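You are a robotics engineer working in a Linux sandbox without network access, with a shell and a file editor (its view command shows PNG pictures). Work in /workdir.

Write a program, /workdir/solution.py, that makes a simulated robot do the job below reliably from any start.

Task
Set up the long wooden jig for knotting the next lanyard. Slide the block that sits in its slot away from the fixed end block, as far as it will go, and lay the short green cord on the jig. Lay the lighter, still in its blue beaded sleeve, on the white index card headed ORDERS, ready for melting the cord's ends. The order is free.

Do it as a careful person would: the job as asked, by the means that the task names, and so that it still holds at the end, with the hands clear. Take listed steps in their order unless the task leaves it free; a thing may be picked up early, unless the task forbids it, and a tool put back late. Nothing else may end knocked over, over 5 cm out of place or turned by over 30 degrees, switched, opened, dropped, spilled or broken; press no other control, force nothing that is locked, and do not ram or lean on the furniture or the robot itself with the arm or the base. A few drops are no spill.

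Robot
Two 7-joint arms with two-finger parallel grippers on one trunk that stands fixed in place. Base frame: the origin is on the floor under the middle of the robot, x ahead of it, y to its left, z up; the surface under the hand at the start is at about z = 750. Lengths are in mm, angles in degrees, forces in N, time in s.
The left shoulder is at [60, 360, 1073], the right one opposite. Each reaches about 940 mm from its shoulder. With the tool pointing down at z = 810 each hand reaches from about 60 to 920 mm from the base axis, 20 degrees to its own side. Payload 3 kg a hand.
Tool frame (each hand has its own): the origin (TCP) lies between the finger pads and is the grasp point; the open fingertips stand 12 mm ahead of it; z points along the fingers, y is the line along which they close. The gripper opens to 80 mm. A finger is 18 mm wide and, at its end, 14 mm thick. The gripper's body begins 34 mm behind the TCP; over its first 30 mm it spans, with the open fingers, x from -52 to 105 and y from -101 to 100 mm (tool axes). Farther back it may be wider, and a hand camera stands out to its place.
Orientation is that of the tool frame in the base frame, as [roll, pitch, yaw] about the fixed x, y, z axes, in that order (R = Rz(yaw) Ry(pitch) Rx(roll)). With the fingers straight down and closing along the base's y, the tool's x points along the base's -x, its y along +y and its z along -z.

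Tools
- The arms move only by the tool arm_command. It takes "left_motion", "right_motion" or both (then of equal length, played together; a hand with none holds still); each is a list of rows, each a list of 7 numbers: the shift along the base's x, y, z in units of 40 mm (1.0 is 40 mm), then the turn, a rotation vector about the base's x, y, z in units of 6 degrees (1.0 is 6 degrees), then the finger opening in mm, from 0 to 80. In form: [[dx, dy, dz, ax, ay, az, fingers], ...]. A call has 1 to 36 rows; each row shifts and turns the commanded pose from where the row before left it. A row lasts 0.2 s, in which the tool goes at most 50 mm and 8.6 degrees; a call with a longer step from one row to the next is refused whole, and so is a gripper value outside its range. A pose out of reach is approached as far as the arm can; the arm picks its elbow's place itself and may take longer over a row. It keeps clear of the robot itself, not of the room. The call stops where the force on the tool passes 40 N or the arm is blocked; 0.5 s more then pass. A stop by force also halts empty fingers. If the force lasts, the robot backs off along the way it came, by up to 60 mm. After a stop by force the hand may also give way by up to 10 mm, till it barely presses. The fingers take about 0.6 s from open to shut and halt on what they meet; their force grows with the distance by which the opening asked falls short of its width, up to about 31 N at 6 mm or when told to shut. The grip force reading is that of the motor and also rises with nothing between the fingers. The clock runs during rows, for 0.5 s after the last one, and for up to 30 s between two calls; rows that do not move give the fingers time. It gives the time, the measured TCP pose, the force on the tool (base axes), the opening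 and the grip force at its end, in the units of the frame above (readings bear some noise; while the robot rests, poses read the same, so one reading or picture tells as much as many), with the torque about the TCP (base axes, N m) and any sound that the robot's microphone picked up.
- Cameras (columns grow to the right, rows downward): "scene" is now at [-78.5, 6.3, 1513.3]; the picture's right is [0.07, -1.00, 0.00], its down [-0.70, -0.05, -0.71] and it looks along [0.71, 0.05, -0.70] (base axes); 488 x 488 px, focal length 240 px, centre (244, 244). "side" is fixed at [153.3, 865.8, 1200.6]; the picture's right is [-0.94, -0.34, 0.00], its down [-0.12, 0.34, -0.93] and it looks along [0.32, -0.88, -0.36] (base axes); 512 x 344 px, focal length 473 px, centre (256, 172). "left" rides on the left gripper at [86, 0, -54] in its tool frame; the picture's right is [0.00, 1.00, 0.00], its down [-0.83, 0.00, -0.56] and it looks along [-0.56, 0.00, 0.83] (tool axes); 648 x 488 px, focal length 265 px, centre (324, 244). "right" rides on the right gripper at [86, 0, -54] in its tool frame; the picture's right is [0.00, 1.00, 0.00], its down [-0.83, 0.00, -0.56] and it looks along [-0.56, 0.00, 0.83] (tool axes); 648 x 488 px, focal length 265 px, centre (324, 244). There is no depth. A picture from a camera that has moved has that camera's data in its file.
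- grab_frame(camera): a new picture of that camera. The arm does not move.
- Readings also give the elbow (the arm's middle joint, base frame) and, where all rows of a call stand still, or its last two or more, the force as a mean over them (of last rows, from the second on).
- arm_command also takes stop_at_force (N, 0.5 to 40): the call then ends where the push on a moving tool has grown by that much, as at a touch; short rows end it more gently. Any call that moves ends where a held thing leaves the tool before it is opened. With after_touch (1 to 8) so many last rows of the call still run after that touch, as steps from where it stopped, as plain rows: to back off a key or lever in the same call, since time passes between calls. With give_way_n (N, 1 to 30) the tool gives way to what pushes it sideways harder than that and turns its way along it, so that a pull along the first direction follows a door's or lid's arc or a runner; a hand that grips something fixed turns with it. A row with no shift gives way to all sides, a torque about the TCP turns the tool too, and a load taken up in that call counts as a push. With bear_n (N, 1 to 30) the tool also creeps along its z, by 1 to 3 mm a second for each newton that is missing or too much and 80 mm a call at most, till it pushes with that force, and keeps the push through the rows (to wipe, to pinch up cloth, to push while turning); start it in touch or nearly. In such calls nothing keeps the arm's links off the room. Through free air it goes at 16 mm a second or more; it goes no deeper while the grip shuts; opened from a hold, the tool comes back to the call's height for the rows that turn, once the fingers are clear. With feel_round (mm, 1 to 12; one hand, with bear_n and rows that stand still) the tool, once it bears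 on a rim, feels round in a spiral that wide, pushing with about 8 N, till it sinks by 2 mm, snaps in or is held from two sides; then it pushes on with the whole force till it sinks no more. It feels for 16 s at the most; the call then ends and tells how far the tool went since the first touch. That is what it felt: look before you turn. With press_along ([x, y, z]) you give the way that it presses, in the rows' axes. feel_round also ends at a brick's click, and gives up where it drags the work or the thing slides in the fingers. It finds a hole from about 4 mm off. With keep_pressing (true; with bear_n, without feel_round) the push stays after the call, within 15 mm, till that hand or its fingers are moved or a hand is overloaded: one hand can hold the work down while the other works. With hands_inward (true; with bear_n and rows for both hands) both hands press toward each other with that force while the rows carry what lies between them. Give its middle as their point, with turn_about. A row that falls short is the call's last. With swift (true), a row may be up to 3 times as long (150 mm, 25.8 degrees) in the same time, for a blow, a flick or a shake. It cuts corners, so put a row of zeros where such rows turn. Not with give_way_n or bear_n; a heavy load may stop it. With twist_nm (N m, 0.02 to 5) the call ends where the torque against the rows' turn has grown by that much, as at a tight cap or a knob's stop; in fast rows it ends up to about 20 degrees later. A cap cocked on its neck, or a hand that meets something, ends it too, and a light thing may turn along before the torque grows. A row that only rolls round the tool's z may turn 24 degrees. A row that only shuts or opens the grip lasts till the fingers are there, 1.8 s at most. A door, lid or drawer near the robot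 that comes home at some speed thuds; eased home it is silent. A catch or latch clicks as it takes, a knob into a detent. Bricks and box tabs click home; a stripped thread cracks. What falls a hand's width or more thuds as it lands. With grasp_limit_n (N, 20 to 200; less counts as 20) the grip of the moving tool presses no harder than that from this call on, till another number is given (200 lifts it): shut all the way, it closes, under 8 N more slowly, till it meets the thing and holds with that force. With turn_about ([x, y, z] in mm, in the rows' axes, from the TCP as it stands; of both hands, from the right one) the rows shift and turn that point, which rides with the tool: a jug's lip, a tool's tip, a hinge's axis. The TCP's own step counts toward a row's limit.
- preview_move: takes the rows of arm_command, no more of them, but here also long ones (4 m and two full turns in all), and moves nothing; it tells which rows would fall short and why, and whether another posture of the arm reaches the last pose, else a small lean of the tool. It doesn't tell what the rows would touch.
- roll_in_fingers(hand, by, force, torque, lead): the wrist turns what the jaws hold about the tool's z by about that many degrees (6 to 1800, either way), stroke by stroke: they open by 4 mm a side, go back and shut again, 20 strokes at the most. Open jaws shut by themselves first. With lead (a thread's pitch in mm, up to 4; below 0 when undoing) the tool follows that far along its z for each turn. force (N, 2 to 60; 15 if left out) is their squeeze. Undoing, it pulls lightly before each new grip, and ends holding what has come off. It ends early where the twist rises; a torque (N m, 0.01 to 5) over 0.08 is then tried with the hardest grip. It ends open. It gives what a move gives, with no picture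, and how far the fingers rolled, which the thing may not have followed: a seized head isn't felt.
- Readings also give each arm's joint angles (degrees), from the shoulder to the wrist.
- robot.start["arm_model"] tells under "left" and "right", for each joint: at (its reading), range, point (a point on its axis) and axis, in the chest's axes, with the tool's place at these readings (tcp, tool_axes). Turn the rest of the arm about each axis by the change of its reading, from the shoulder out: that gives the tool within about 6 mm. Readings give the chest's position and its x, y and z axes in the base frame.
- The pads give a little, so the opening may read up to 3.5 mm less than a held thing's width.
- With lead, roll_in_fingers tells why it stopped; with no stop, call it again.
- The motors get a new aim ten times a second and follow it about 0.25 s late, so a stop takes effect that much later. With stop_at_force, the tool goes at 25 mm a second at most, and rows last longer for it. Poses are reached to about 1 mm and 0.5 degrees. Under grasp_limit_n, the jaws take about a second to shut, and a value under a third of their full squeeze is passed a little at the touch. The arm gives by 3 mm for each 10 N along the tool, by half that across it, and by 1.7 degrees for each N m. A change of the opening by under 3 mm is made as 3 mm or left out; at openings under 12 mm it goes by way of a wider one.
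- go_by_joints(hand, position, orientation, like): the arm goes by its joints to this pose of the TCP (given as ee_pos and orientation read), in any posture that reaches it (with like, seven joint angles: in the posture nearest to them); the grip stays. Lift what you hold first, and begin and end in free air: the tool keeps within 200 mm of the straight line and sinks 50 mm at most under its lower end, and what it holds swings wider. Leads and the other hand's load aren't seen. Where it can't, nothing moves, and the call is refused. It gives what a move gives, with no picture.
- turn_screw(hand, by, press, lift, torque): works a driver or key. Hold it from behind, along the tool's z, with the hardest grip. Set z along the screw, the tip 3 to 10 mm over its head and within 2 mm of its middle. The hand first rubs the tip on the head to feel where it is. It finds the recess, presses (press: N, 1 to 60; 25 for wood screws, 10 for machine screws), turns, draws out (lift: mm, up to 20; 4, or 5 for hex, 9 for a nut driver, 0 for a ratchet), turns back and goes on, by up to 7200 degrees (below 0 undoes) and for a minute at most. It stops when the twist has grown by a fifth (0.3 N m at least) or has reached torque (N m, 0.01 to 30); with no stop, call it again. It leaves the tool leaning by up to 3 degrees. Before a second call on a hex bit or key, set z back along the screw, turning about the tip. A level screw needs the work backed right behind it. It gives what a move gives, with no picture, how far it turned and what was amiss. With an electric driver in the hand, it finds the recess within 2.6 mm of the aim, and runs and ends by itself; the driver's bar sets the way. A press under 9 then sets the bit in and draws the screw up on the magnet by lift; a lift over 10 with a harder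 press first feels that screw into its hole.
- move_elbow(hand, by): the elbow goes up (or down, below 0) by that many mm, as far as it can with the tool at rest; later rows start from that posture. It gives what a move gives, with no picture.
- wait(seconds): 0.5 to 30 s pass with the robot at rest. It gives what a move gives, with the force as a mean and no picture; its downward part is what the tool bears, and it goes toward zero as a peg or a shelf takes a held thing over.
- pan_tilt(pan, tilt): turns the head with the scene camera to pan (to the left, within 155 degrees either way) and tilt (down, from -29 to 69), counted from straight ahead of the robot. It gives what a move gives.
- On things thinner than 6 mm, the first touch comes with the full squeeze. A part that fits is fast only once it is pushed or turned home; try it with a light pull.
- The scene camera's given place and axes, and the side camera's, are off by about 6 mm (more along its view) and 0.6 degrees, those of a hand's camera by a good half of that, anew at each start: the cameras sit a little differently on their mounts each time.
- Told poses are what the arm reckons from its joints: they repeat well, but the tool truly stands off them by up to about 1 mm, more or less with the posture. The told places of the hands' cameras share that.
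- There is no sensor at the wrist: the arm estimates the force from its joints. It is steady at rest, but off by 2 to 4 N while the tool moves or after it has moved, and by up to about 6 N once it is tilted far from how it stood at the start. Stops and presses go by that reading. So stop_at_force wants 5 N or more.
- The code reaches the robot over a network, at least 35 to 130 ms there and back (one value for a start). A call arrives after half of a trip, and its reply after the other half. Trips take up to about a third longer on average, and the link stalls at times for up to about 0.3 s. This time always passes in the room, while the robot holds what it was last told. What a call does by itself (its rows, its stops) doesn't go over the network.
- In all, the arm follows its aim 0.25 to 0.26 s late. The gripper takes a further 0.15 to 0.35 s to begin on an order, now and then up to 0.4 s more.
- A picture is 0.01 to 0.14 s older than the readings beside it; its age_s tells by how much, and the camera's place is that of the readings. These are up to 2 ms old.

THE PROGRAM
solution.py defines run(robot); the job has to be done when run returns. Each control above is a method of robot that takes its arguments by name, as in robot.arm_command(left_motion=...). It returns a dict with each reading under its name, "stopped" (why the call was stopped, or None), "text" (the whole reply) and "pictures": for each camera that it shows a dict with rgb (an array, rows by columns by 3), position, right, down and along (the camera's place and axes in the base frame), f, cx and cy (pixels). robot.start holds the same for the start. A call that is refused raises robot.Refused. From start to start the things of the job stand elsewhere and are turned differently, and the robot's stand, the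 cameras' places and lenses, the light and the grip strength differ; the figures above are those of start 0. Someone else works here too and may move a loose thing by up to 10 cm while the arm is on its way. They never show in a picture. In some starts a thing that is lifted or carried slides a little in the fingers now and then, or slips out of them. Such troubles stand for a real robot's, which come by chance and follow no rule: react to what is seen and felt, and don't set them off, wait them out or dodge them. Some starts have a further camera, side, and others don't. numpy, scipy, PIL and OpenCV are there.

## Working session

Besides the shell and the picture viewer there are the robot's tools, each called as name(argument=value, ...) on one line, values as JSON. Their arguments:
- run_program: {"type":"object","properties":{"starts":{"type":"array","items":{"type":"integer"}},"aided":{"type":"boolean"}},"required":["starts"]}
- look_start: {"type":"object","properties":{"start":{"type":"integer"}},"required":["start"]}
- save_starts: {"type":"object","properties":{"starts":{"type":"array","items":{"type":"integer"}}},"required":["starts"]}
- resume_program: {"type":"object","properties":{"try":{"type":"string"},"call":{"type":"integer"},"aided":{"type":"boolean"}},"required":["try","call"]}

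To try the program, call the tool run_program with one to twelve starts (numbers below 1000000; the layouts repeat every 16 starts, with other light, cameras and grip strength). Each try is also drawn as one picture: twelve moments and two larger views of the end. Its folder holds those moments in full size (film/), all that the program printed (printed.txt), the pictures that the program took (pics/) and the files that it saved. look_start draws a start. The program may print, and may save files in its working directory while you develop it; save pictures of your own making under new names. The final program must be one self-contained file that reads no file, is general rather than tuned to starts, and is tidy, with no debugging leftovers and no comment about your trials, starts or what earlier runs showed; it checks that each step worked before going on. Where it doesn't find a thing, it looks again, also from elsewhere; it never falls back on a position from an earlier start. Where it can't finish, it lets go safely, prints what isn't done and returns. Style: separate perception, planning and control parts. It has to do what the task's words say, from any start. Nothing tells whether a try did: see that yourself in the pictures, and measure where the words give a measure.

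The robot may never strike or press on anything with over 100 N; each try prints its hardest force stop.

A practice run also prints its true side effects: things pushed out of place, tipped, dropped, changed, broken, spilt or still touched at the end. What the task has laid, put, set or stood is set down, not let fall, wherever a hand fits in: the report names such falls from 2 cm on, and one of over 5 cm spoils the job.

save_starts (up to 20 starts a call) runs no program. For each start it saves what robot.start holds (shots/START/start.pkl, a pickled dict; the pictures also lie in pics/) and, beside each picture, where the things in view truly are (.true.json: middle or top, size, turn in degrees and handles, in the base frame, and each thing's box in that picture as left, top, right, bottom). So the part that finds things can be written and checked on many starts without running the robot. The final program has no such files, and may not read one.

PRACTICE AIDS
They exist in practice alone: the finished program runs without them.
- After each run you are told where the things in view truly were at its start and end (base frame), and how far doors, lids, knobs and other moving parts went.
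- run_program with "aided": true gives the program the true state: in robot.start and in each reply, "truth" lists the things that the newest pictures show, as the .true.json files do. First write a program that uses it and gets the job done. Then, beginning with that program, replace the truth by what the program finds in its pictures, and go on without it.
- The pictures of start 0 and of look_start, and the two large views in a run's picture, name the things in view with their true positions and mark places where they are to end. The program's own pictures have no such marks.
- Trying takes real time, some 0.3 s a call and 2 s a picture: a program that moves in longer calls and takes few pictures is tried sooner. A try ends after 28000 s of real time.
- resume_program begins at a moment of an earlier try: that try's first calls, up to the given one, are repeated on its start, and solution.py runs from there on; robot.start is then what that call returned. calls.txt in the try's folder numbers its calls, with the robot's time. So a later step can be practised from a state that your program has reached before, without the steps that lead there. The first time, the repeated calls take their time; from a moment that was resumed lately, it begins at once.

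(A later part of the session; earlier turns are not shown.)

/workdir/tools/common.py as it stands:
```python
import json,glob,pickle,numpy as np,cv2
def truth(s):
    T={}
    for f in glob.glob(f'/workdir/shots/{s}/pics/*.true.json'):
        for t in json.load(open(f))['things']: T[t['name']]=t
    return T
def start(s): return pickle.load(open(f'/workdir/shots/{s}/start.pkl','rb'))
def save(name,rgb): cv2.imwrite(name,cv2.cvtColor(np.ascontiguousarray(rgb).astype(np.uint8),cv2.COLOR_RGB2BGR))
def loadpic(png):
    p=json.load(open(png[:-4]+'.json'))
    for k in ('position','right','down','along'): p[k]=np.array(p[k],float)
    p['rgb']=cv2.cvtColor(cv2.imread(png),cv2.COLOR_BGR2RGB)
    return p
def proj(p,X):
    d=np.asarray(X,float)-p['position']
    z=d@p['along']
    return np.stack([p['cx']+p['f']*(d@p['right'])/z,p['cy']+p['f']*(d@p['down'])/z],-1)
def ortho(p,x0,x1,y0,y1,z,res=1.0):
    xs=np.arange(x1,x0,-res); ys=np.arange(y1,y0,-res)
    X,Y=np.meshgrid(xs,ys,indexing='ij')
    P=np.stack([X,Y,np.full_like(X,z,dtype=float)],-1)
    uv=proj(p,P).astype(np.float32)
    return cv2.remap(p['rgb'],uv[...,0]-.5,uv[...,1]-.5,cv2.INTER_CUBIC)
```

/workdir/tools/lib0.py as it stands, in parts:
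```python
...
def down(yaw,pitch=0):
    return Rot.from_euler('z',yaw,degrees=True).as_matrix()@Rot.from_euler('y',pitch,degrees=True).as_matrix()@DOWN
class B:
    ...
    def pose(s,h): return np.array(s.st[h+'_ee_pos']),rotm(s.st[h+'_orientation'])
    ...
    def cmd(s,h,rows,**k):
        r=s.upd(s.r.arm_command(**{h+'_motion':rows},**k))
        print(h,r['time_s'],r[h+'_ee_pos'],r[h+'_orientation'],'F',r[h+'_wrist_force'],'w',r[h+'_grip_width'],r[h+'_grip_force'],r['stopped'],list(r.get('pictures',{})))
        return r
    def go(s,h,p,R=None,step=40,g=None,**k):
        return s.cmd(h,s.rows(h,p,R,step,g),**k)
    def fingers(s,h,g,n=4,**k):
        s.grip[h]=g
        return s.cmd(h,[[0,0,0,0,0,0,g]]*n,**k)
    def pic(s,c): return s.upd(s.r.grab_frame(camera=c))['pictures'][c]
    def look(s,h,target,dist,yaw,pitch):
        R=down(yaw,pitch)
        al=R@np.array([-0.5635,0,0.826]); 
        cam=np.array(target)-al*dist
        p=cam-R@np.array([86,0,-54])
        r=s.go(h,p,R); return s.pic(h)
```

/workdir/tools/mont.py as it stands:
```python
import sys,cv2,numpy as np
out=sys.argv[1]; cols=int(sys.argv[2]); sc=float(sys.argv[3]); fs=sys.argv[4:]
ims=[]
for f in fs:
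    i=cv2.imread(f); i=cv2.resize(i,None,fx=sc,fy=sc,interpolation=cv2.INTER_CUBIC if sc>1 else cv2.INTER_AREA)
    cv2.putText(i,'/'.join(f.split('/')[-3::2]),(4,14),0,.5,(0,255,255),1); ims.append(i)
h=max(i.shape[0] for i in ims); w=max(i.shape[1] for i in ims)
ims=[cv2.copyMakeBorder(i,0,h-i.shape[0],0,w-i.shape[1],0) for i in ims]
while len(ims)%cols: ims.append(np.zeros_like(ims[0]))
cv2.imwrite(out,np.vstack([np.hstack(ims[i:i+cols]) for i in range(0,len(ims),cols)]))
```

View /tmp/a.png

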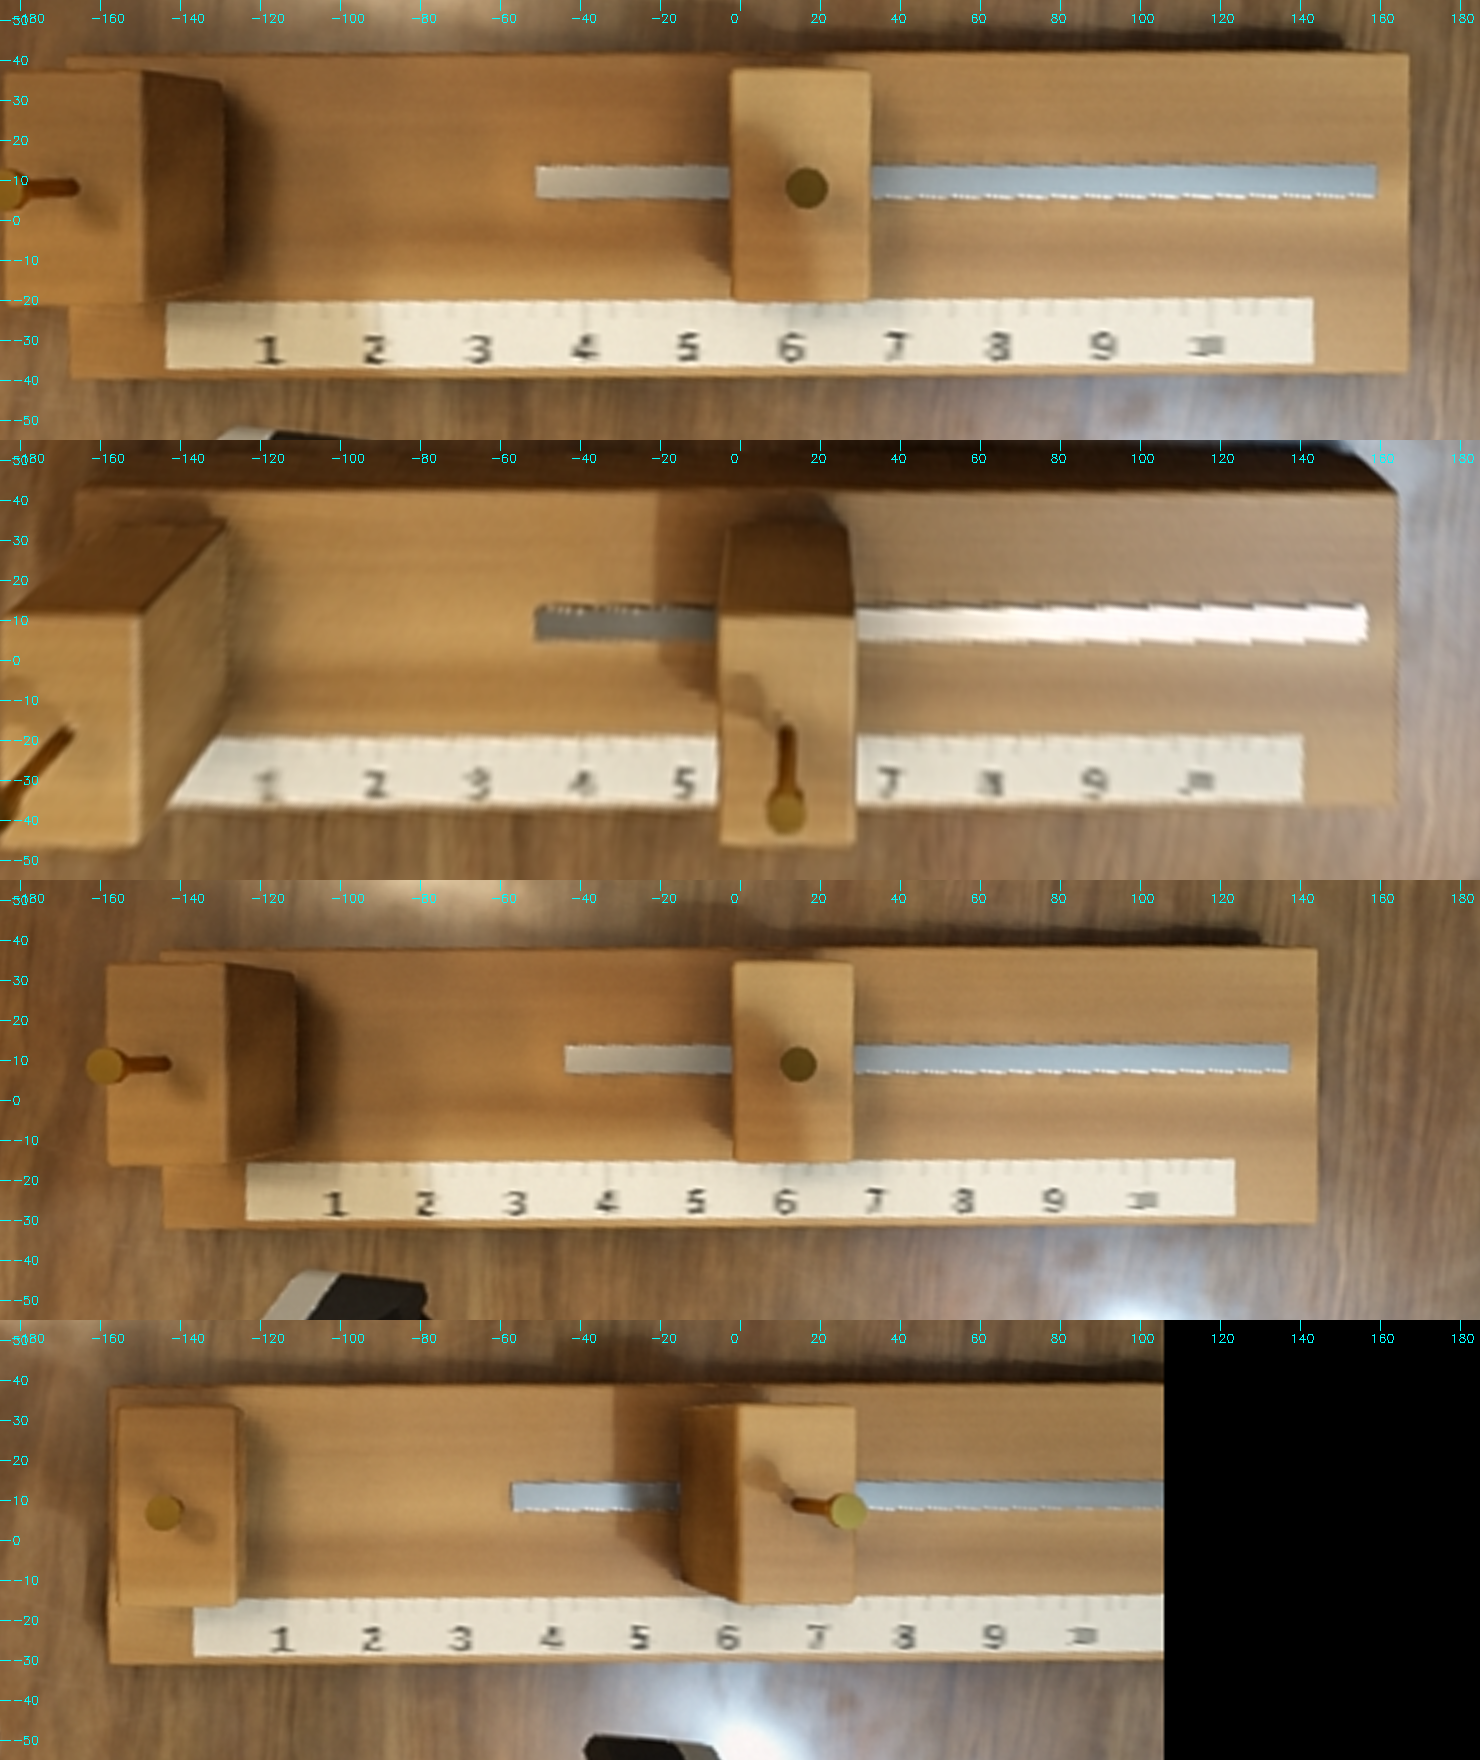

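```bash
cd /workdir; cat tools/lib0.py > solution.py; cat >> solution.py <<'E'
def run(robot):
    b=B(robot)
    j=b.T['bracelet jig']; c=np.array(j['centre'][:2]); a=np.radians(j['yaw'])
    U=np.array([np.cos(a),np.sin(a)]); V=np.array([-U[1],U[0]])
    J=lambda u,v,z: np.array([*(c+u*U+v*V),z])
    yaw=j['yaw']
    hf,hs=('right','left') if U[1]>0 else ('left','right')
    b.go(hf,J(-142,8,900),down(yaw,10))
    b.go(hs,J(60,8,900),down(yaw+180,10))
    b.pic(hf); b.pic(hs)
    b.go(hs,J(12.7,8,840),down(yaw+180,-10))
    b.go(hs,J(12.7,8,785),down(yaw+180,-10),step=20)
    b.fingers(hs,0,5)
    b.pic('side')
    for k in range(2):
        b.go(hs,J(12.7+15*(k+1),8,785),step=5)
        b.pic('scene'); print(b.T['bracelet jig'],b.T['sliding block'])
    b.go(hf,J(-142,8,840),down(yaw,-10))
    c=np.array(b.T['bracelet jig']['centre'][:2])
    b.go(hf,J(-142,8,785),down(yaw,-10),step=20)
    b.fingers(hf,0,5)
    b.pic('side');b.pic(hf); b.pic(hs)
    for k in range(8):
        p,_=b.pose(hs)
        r=b.go(hs,p+np.array([*(15*U),0]),step=5,stop_at_force=15)
        print(r[hf+'_wrist_force'],b.T['sliding block']['now'])
        if r['stopped']: break
    b.pic('scene'); print(b.T['bracelet jig'],b.T['sliding block'])
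    b.fingers(hs,80); b.fingers(hf,80)
    for h in (hs,hf):
        p,_=b.pose(h); b.go(h,p+[0,0,120])
    b.go('left',[450,300,950],down(0))
    b.pic('scene'); print(b.T['bracelet jig'],b.T['sliding block'])
    cc=np.array(b.T['paracord offcut']['centre'])
    g=np.array([cc[0]-7,cc[1],762.])
    b.go('right',g+[0,0,60],down(95),g=30)
    b.pic('right')
    b.go('right',g+[0,0,6],step=20)
    b.go('right',g+[0,0,-4],step=2,stop_at_force=6)
    b.pic('right')
    p,_=b.pose('right'); b.go('right',[p[0],p[1],p[2]+1])
    b.fingers('right',0,6)
    b.pic('right')
    b.go('left',[400,100,880],down(-30,0))
    for dz in (20,40,80,140):
        b.go('right',g+[0,0,dz],step=10)
        b.pic('left'); b.pic('side'); b.pic('right'); print(b.T['paracord offcut'])
E
```

```text
(no output)
```

run_program(starts=[8], aided=true)

```text
start 8: the program ran to its end; ended at 56 s after 58 calls; force stops 0; side effects: offcut green is still touched; picture: runs/003_start8/film.png
truly, at the start (base frame, mm): index card middle [644.0, 314.0, 751.0], turned 69.0 degrees; sliding block middle [512.0, -156.0, 780.0], slid to 0.0 (shut 0.0, open 102.0); paracord offcut middle [632.0, -1.0, 752.0]; bracelet jig middle [521.0, -168.0, 780.0], turned 95.0 degrees; paracord middle [730.0, 303.0, 753.0]; shaker lid middle [806.0, 348.0, 831.0], turned -70.0 degrees; salt dial middle [807.0, 348.0, 830.0], turned to 0.0 degrees (shut 0.0, open 90.0); shaker lid middle [776.0, 386.0, 831.0], turned -52.0 degrees; pepper dial middle [776.0, 386.0, 830.0], turned to 90.0 degrees (shut 0.0, open 90.0); left sunglasses arm middle [846.0, 177.0, 773.0], turned to -0.0 degrees (shut 0.0, open 82.0); salt shaker middle [806.0, 348.0, 791.0], turned -70.0 degrees; pepper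 shaker middle [776.0, 386.0, 791.0], turned -52.0 degrees; paracord middle [753.0, -165.0, 753.0]; right sunglasses arm middle [861.0, 56.0, 773.0], turned to 0.0 degrees (shut 0.0, open 90.0)
truly, at the end (base frame, mm): index card middle [644.0, 314.0, 751.0], turned 69.0 degrees; sliding block middle [462.0, -43.0, 780.0], slid to 101.5 (shut 0.0, open 102.0); paracord offcut middle [624.0, -2.0, 872.0]; bracelet jig middle [474.0, -157.0, 780.0], turned 92.0 degrees; paracord middle [753.0, -165.0, 753.0]; beaded sleeve middle [825.0, -101.0, 758.0], turned 130.0 degrees; right sunglasses arm middle [861.0, 56.0, 773.0], turned to 0.0 degrees (shut 0.0, open 90.0); left sunglasses arm middle [846.0, 177.0, 773.0], turned to -0.0 degrees (shut 0.0, open 82.0); sunglasses middle [920.0, 126.0, 771.0], turned -82.0 degrees; paracord middle [730.0, 303.0, 753.0]; bottle cap middle [983.0, -17.0, 950.0], turned -110.0 degrees; sports drink bottle middle [983.0, -17.0, 852.0], turned -110.0 degrees; bottle cap middle [1002.0, 61.0, 950.0], turned -80.0 degrees; candle lid middle [900.0, -250.0, 791.0], turned -90.0 degrees; sports drink bottle middle [1002.0, 61.0, 852.0], turned -80.0 degrees; candle tin middle [900.0, -250.0, 771.0], turned -90.0 degrees
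truly, parts that move: sliding block slides from 0 (shut) to 102 (open) mm: 0 at the start, 0 to 101.6 on the way, 101.5 at the end; salt dial turns from 0 (shut) to 90 (open) degrees: 0 at the start, 0 to 0 on the way, 0 at the end; pepper dial turns from 0 (shut) to 90 (open) degrees: 90 at the start, 90 to 90 on the way, 90 at the end; left sunglasses arm turns from 0 (shut) to 82 (open) degrees: -0 at the start, -0 to -0 on the way, -0 at the end; right sunglasses arm turns from 0 (shut) to 90 (open) degrees: 0 at the start, 0 to 0 on the way, 0 at the end; black plunger slides from 0 (shut) to 4 (open) mm: -0 at the start, -0 to -0 on the way, -0 at the end
9.7 0.1 None []
right 34.2 [522.0, -274.2, 784.4] [-180.0, 10.1, -84.9] F [-0.4, 1.5, 0.0] w 79.9 0.0 None []
left 35.4 [501.0, -17.5, 905.0] [179.9, 10.2, 95.4] F [0.9, 0.1, -1.8] w 79.7 0.1 None []
right 36.5 [522.0, -274.0, 904.6] [-180.0, 10.1, -85.0] F [0.6, 1.2, -0.3] w 79.9 0.0 None []
left 39.3 [450.2, 300.2, 950.3] [-179.6, 0.0, 179.7] F [1.2, -1.2, -3.5] w 79.7 0.0 None []
{'name': 'bracelet jig', 'centre': [517.0, -131.0, 780.0], 'size': [330.0, 80.0, 60.0], 'yaw': 95.0, 'tilt': 0, 'foot_top_z': [750.0, 810.0]} {'name': 'sliding block', 'centre': [499.0, -19.0, 780.0], 'handles': [[499.0, -19.0, 784.0]], 'moves': 'slides', 'axis': [-0.09, 1.0, 0.0], 'now': 101.5, 'shut_open': [0.0, 102.0]}
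right 41.5 [624.9, -0.3, 821.8] [179.7, -0.2, -85.2] F [-0.6, 0.5, 0.5] w 29.5 0.0 None []
right 42.8 [624.3, -1.4, 768.5] [179.8, 0.0, -85.2] F [1.4, 1.4, 0.6] w 29.5 0.1 None []
right 44.4 [625.3, -1.2, 762.7] [179.9, 0.0, -85.2] F [-1.5, 1.3, 1.0] w 29.5 0.1 stopped in row 5 (right hand): the force on the tool changed by as much as was asked; the commanded pose now lies on the row's line, as far along as the tool got []
right 45.3 [624.5, -1.1, 763.6] [179.8, 0.0, -85.2] F [-0.4, 0.4, 1.1] w 29.5 0.0 None []
right 47.5 [625.0, -0.9, 763.8] [179.8, 0.0, -85.2] F [-1.6, 1.1, 0.0] w 2.9 35.1 None []
left 49.5 [399.7, 99.9, 880.4] [179.7, -0.1, 150.0] F [0.3, 0.4, -1.8] w 79.7 0.0 None []
right 50.4 [624.6, -0.8, 782.0] [179.8, 0.0, -85.2] F [0.1, 2.3, -1.3] w 2.9 34.5 None []
{'name': 'paracord offcut', 'centre': [631.0, -1.0, 764.0], 'corners': [[654.0, -123.0, 752.0], [636.0, 124.0, 752.0], [636.0, 124.0, 752.0], [654.0, -123.0, 752.0]], 'top_z': 771.0}
right 51.8 [624.6, -0.9, 802.2] [179.8, 0.0, -85.2] F [0.1, 0.4, -0.3] w 2.9 34.9 None []
{'name': 'paracord offcut', 'centre': [626.0, -1.0, 777.0], 'corners': [[640.0, -120.0, 752.0], [620.0, 119.0, 752.0], [620.0, 119.0, 752.0], [640.0, -120.0, 752.0]], 'top_z': 791.0}
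right 53.4 [625.5, -1.2, 841.5] [179.8, 0.0, -85.2] F [-1.3, 0.7, -2.4] w 3.1 35.1 None []
{'name': 'paracord offcut', 'centre': [625.0, -2.0, 811.0], 'corners': [[635.0, -115.0, 780.0], [616.0, 111.0, 778.0], [616.0, 111.0, 778.0], [635.0, -115.0, 780.0]], 'top_z': 830.0}
right 55.6 [624.6, -0.8, 901.4] [179.8, 0.0, -85.2] F [-0.5, 0.5, 0.6] w 3.1 35.2 None []
{'name': 'paracord offcut', 'centre': [624.0, -2.0, 872.0], 'corners': [[635.0, -116.0, 841.0], [615.0, 111.0, 839.0], [615.0, 111.0, 839.0], [635.0, -116.0, 841.0]], 'top_z': 891.0}
```

```bash
cd /workdir; cut -c1-330 runs/003_start8/printed.txt | head -36; cd runs/003_start8/pics; ls *.png | tr '\n' ' '
```

```text
right 3.0 [525.3, -309.8, 899.6] [179.9, -10.0, -84.8] F [-0.1, 1.1, -0.6] w 79.9 0.1 None []
left 5.7 [507.3, -109.1, 900.4] [179.9, -10.1, 94.9] F [-0.1, 0.5, -1.1] w 79.9 0.0 None []
left 7.0 [511.2, -155.6, 840.1] [-180.0, 10.0, 94.8] F [-0.4, 0.7, -2.3] w 79.9 0.1 None []
left 8.2 [512.7, -156.0, 783.9] [-179.9, 10.0, 95.3] F [1.2, 0.6, -0.3] w 79.9 0.1 None []
left 10.4 [512.1, -156.0, 784.1] [-179.9, 10.0, 95.3] F [0.5, 1.2, -0.5] w 49.7 35.1 None []
left 12.4 [510.9, -141.0, 785.1] [-179.8, 9.8, 95.3] F [0.8, -0.7, -2.6] w 49.7 35.1 None []
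{'name': 'bracelet jig', 'centre': [520.0, -153.0, 781.0], 'size': [330.0, 80.0, 60.0], 'yaw': 95.0, 'tilt': 0, 'foot_top_z': [750.0, 811.0]} {'name': 'sliding block', 'centre': [511.0, -141.0, 781.0], 'handles': [[511.0, -141.0, 785.0]], 'moves': 'slides', 'axis': [-0.09, 1.0, 0.0], 'now': 0.2, 'shut_open': [0.0, 102.0]}
left 13.6 [509.3, -126.7, 785.0] [-179.9, 9.8, 95.3] F [1.8, -0.7, -2.4] w 49.7 35.0 None []
{'name': 'bracelet jig', 'centre': [519.0, -138.0, 781.0], 'size': [330.0, 80.0, 60.0], 'yaw': 95.0, 'tilt': 0, 'foot_top_z': [750.0, 811.0]} {'name': 'sliding block', 'centre': [510.0, -126.0, 781.0], 'handles': [[510.0, -126.0, 785.0]], 'moves': 'slides', 'axis': [-0.09, 1.0, 0.0], 'now': 0.2, 'shut_open': [0.0, 102.0]}
right 15.0 [525.5, -310.3, 839.6] [-179.9, 10.0, -84.8] F [-0.7, 0.3, 0.3] w 79.9 0.1 None []
right 16.4 [524.0, -281.2, 785.3] [-180.0, 9.9, -85.4] F [-0.3, -0.7, 0.5] w 79.9 0.1 None []
right 18.6 [523.6, -281.3, 785.0] [-180.0, 10.0, -85.4] F [-0.1, -0.2, 1.2] w 50.2 34.8 None []
left 20.2 [508.2, -112.8, 785.3] [-179.9, 9.9, 95.1] F [0.1, -5.3, -3.9] w 49.7 35.4 None []
[0.1, 2.7, 1.2] 12.8
left 21.5 [507.0, -98.0, 785.6] [-179.9, 9.9, 95.1] F [0.3, -3.7, -2.0] w 49.7 35.0 None []
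[-0.4, 2.4, 0.6] 27.9
left 22.9 [505.9, -83.3, 785.7] [-179.9, 10.0, 95.0] F [0.5, -4.4, -1.8] w 49.7 35.0 None []
[0.7, 2.6, 0.4] 42.4
left 24.3 [504.3, -68.8, 785.4] [-179.9, 10.1, 95.0] F [1.3, -2.9, -0.8] w 49.7 34.7 None []
[0.4, 2.7, -0.2] 57.0
left 25.6 [502.8, -52.8, 785.7] [-179.9, 10.1, 95.0] F [1.6, -3.5, -2.0] w 49.7 34.9 None []
[0.8, 3.1, -0.3] 73.1
left 27.0 [502.2, -38.8, 785.8] [-179.9, 10.1, 94.9] F [0.2, -3.8, -0.1] w 49.7 35.0 None []
[0.4, 3.8, -0.5] 87.1
left 28.4 [501.0, -24.0, 786.2] [-180.0, 10.0, 94.9] F [0.6, -5.2, -3.8] w 49.7 35.1 None []
[-1.2, 5.3, -0.4] 101.6
left 30.0 [500.3, -18.5, 786.1] [-180.0, 10.2, 94.9] F [0.0, -1.1, -2.1] w 49.7 35.5 stopped in row 4 (left hand): the force on the tool changed by as much as was asked; the commanded pose now lies on the row's line, as far along as the tool got []
[1.2, 1.1, 1.0] 101.5
{'name': 'bracelet jig', 'centre': [518.0, -131.0, 781.0], 'size': [330.0, 80.0, 60.0], 'yaw': 95.0, 'tilt': 0, 'foot_top_z': [750.0, 812.0]} {'name': 'sliding block', 'centre': [500.0, -19.0, 782.0], 'handles': [[500.0, -19.0, 786.0]], 'moves': 'slides', 'axis': [-0.08, 1.0, 0.01], 'now': 101.5, 'shut_open': [0.0, 102.0]}
left 32.6 [501.0, -18.4, 784.8] [179.9, 10.2, 95.4] F [1.3, 0.0, -1.6] w 79.7 0.1 None []
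right 34.2 [522.0, -274.2, 784.4] [-180.0, 10.1, -84.9] F [-0.4, 1.5, 0.0] w 79.9 0.0 None []
left 35.4 [501.0, -17.5, 905.0] [179.9, 10.2, 95.4] F [0.9, 0.1, -1.8] w 79.7 0.1 None []
right 36.5 [522.0, -274.0, 904.6] [-180.0, 10.1, -85.0] F [0.6, 1.2, -0.3] w 79.9 0.0 None []
left 39.3 [450.2, 300.2, 950.3] [-179.6, 0.0, 179.7] F [1.2, -1.2, -3.5] w 79.7 0.0 None []
{'name': 'bracelet jig', 'centre': [517.0, -131.0, 780.0], 'size': [330.0, 80.0, 60.0], 'yaw': 95.0, 'tilt': 0, 'foot_top_z': [750.0, 810.0]} {'name': 'sliding block', 'centre': [499.0, -19.0, 780.0], 'handles': [[499.0, -19.0, 784.0]], 'moves': 'slides', 'axis': [-0.09, 1.0, 0.0], 'now': 101.5, 'shut_open': [0.0, 102.0]}
right 41.5 [624.9, -0.3, 821.8] [179.7, -0.2, -85.2] F [-0.6, 0.5, 0.5] w 29.5 0.0 None []
000_left.png 000_right.png 000_scene.png 000_side.png 004_right.png 005_left.png 009_side.png 012_scene.png 014_scene.png 018_side.png 019_right.png 021_left.png 032_scene.png 039_scene.png 041_right.png 045_right.png 048_right.png 052_left.png 053_side.png 054_right.png 056_left.png 057_side.png 058_right.png 060_left.png 061_side.png 062_right.png 065_left.png 066_side.png 067_right.png 
```

View /workdir/runs/003_start8/film.png

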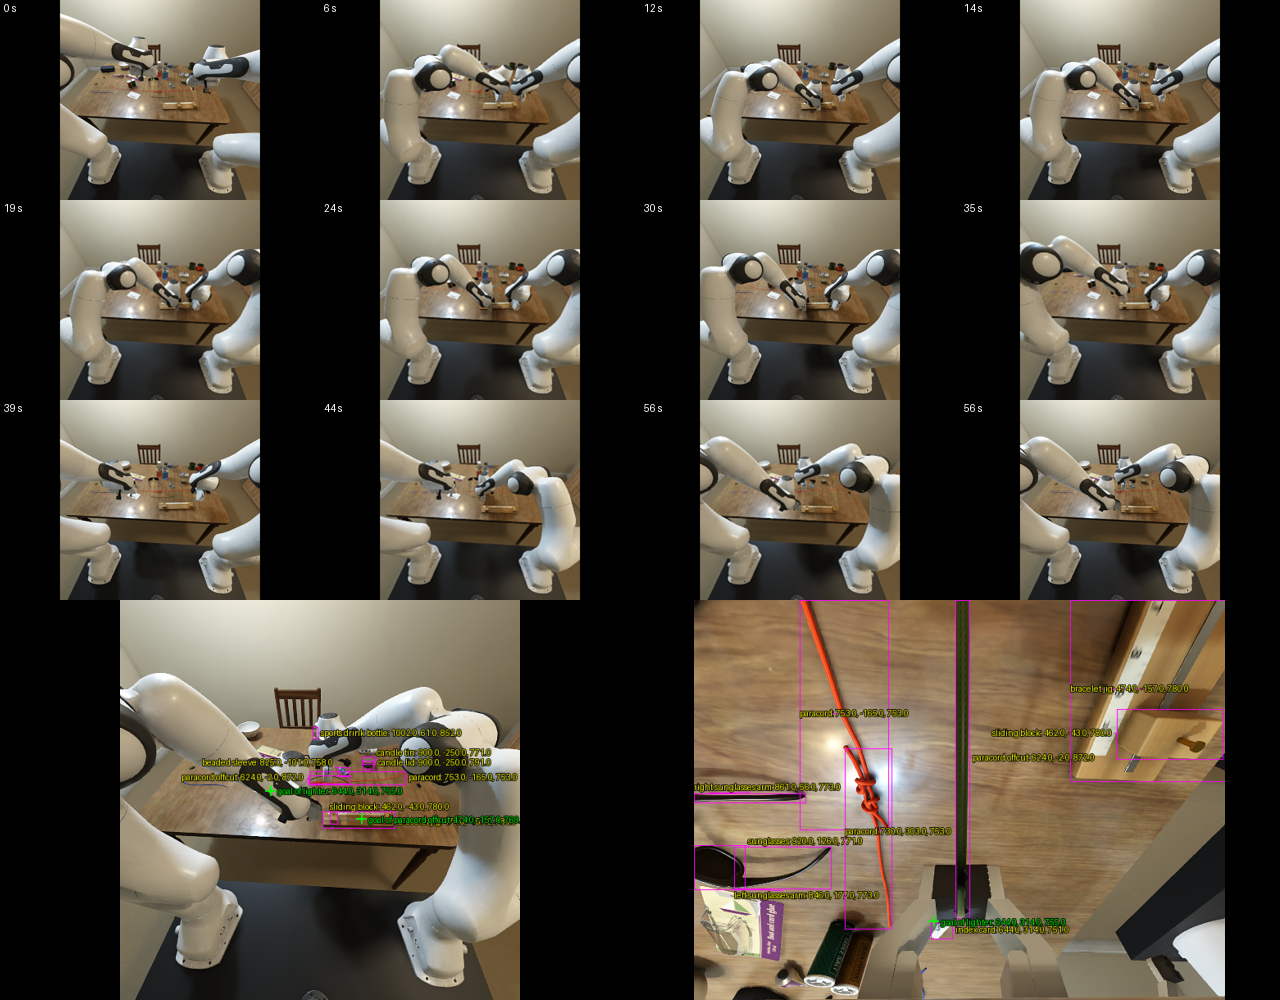

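```bash
cd /workdir/runs/003_start8/pics; python3 /workdir/tools/mont.py /tmp/a.png 3 1 018_side.png 019_right.png 021_left.png 039_scene.png 041_right.png 045_right.png 056_left.png 065_left.png 066_side.png; cd /workdir/tools; python3 -c "
from common import *
D='/workdir/runs/003_start8/pics/'
save('/tmp/b.png',np.hstack([ortho(loadpic(D+n+'.png'),380,720,-250,150,768,1) for n in ('039_scene','041_right','045_right','058_right')]))"
```

```text
(no output)
```

View /tmp/a.png

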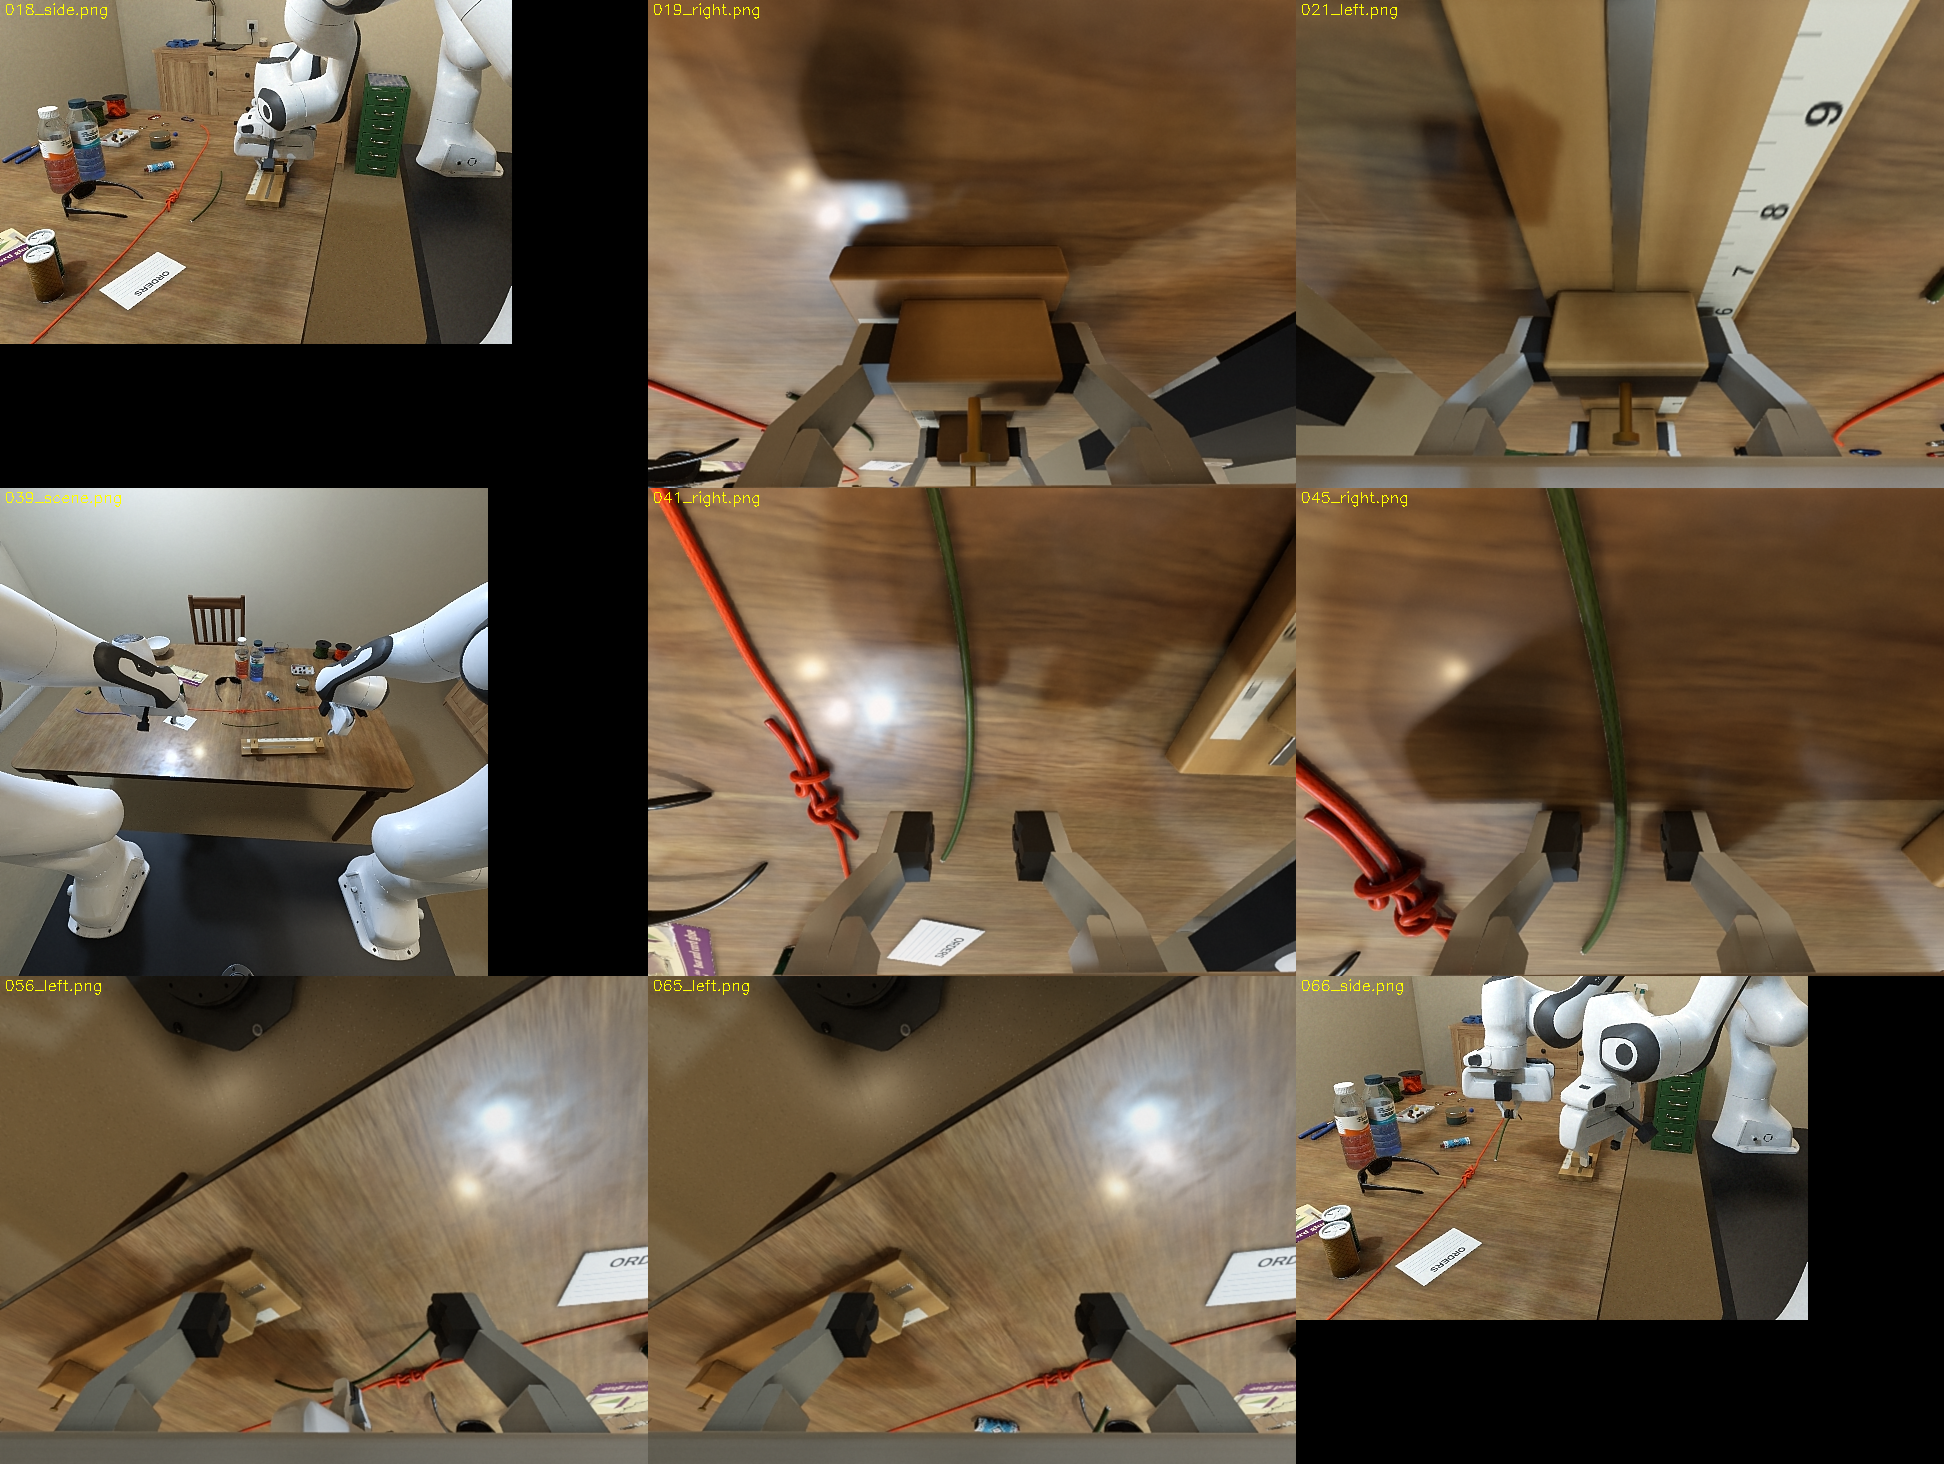

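View /tmp/b.png

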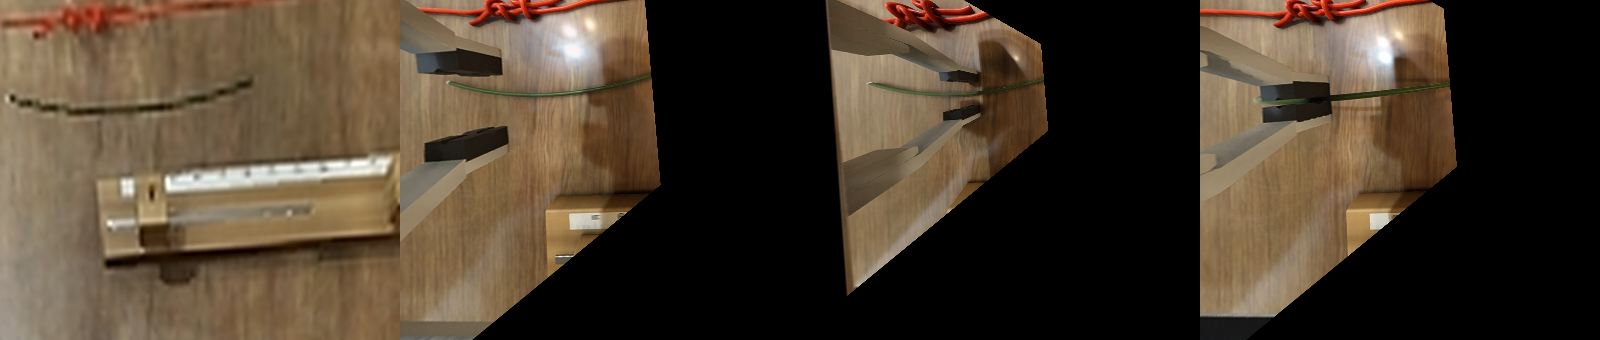

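```bash
cd /workdir; cat tools/lib0.py > solution.py; cat >> solution.py <<'E'
def run(robot):
    b=B(robot)
    def frame():
        j=b.T['bracelet jig']; c=np.array(j['centre'][:2]); a=np.radians(j['yaw'])
        U=np.array([np.cos(a),np.sin(a)]); V=np.array([-U[1],U[0]])
        return (lambda u,v,z: np.array([*(c+u*U+v*V),z])),U,V,j['yaw'],c
    def rel():
        J,U,V,yaw,c=frame(); o=b.T['paracord offcut']
        print('  cord in jig',[[round(float((np.array(p[:2])-c)@U),1),round(float((np.array(p[:2])-c)@V),1),p[2]] for p in (o['centre'],o['corners'][0],o['corners'][1])],o['top_z'],c,yaw)
    J,U,V,yaw,c=frame()
    sgn=1 if U[1]>0 else -1
    yr=yaw if sgn>0 else yaw+180
    hf,hs=('right','left') if U[1]>0 else ('left','right')
    Y={'right':yr,'left':yr+180}
    for k in range(2):
        J,U,V,yaw,c=frame()
        b.go(hf,J(-142,8,860),down(Y[hf],10))
        b.go(hs,J(12.7,8,860),down(Y[hs],10))
        b.pic(hf); b.pic(hs)
    for h,u in ((hf,-142),(hs,12.7)):
        b.go(h,J(u,8,785),down(Y[h],10),step=20)
        b.fingers(h,0,5)
    p,_=b.pose(hs)
    r=b.go(hs,p+np.array([*(110*U),0]),step=5,stop_at_force=15)
    b.fingers(hs,80); b.fingers(hf,80)
    for h in (hs,hf):
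        p,_=b.pose(h); b.go(h,p+[0,0,120])
    b.go(hf,[420,330 if hf=='left' else -330,950],down(0))
    h=hs
    cc=np.array(b.T['paracord offcut']['centre'])
    g=np.array([cc[0]-7,cc[1],762.])
    yc=95 if h=='right' else -85
    b.go(h,g+[0,0,80],down(yc),g=30)
    b.pic(h)
    b.go(h,g+[0,0,6],step=20)
    b.go(h,g+[0,0,-4],step=2,stop_at_force=6)
    b.cmd(h,[[0,0,.02,0,0,0,30]])
    b.fingers(h,0,6)
    b.go(h,g+[0,0,100],step=15); b.pic(h); b.pic('scene');rel()
    J,U,V,yaw,c=frame()
    b.go(h,J(0,-22,862),down(Y[h]-3),step=15);b.pic(h); b.pic('scene');rel()
    J,U,V,yaw,c=frame()
    for v,z in ((-22,840),(-22,825),(-21,815),(-17,805),(-11,795),(-6,787),(-3,782)):
        b.go(h,J(0,v,z),down(Y[h]-3),step=5);b.pic(h);rel()
    b.fingers(h,20); b.pic(h);rel()
    p,_=b.pose(h); b.go(h,p+[0,0,120],g=20); b.pic(h);rel()
    b.go(h,[420,330 if h=='left' else -330,950],down(0),g=80)
    b.look(hf,J(0,0,768),260,0,20); rel()
    b.go(hf,[420,330 if hf=='left' else -330,950],down(0),g=80)
    # lighter
    b.look('right',[800,-50,750],300,0,0)
    L=np.array(b.T['beaded sleeve']['centre']); ly=b.T['beaded sleeve']['yaw']-90
    b.go('right',[650,-150,930],down(110))
    b.go('right',L+[-30,-25,90],down(ly+180,25),g=55); b.pic('right'); print(b.st['right_joint angles'])
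    b.go('right',L+[0,0,8],step=15); b.pic('right'); print(b.st['right_joint angles'])
    b.go('right',L+[0,0,-3],step=2,stop_at_force=6)
    b.cmd('right',[[0,0,.03,0,0,0,55]])
    b.fingers('right',0,6); b.pic('right'); b.pic('side'); print(b.T['beaded sleeve'],b.T.get('lighter'))
    b.go('right',L+[-30,-20,45],step=15); b.pic('right');print(b.T['beaded sleeve'],b.T.get('lighter'))
    b.go('right',[650,100,803],step=25); b.pic('right');print(b.T['beaded sleeve'],b.T.get('lighter'))
    b.go('right',[650,100,755],step=3,stop_at_force=6)
    b.fingers('right',55,4); 
    b.go('right',[640,90,850],step=25); b.pic('right');print(b.T['beaded sleeve'],b.T.get('lighter'))
E
```

```text
(no output)
```

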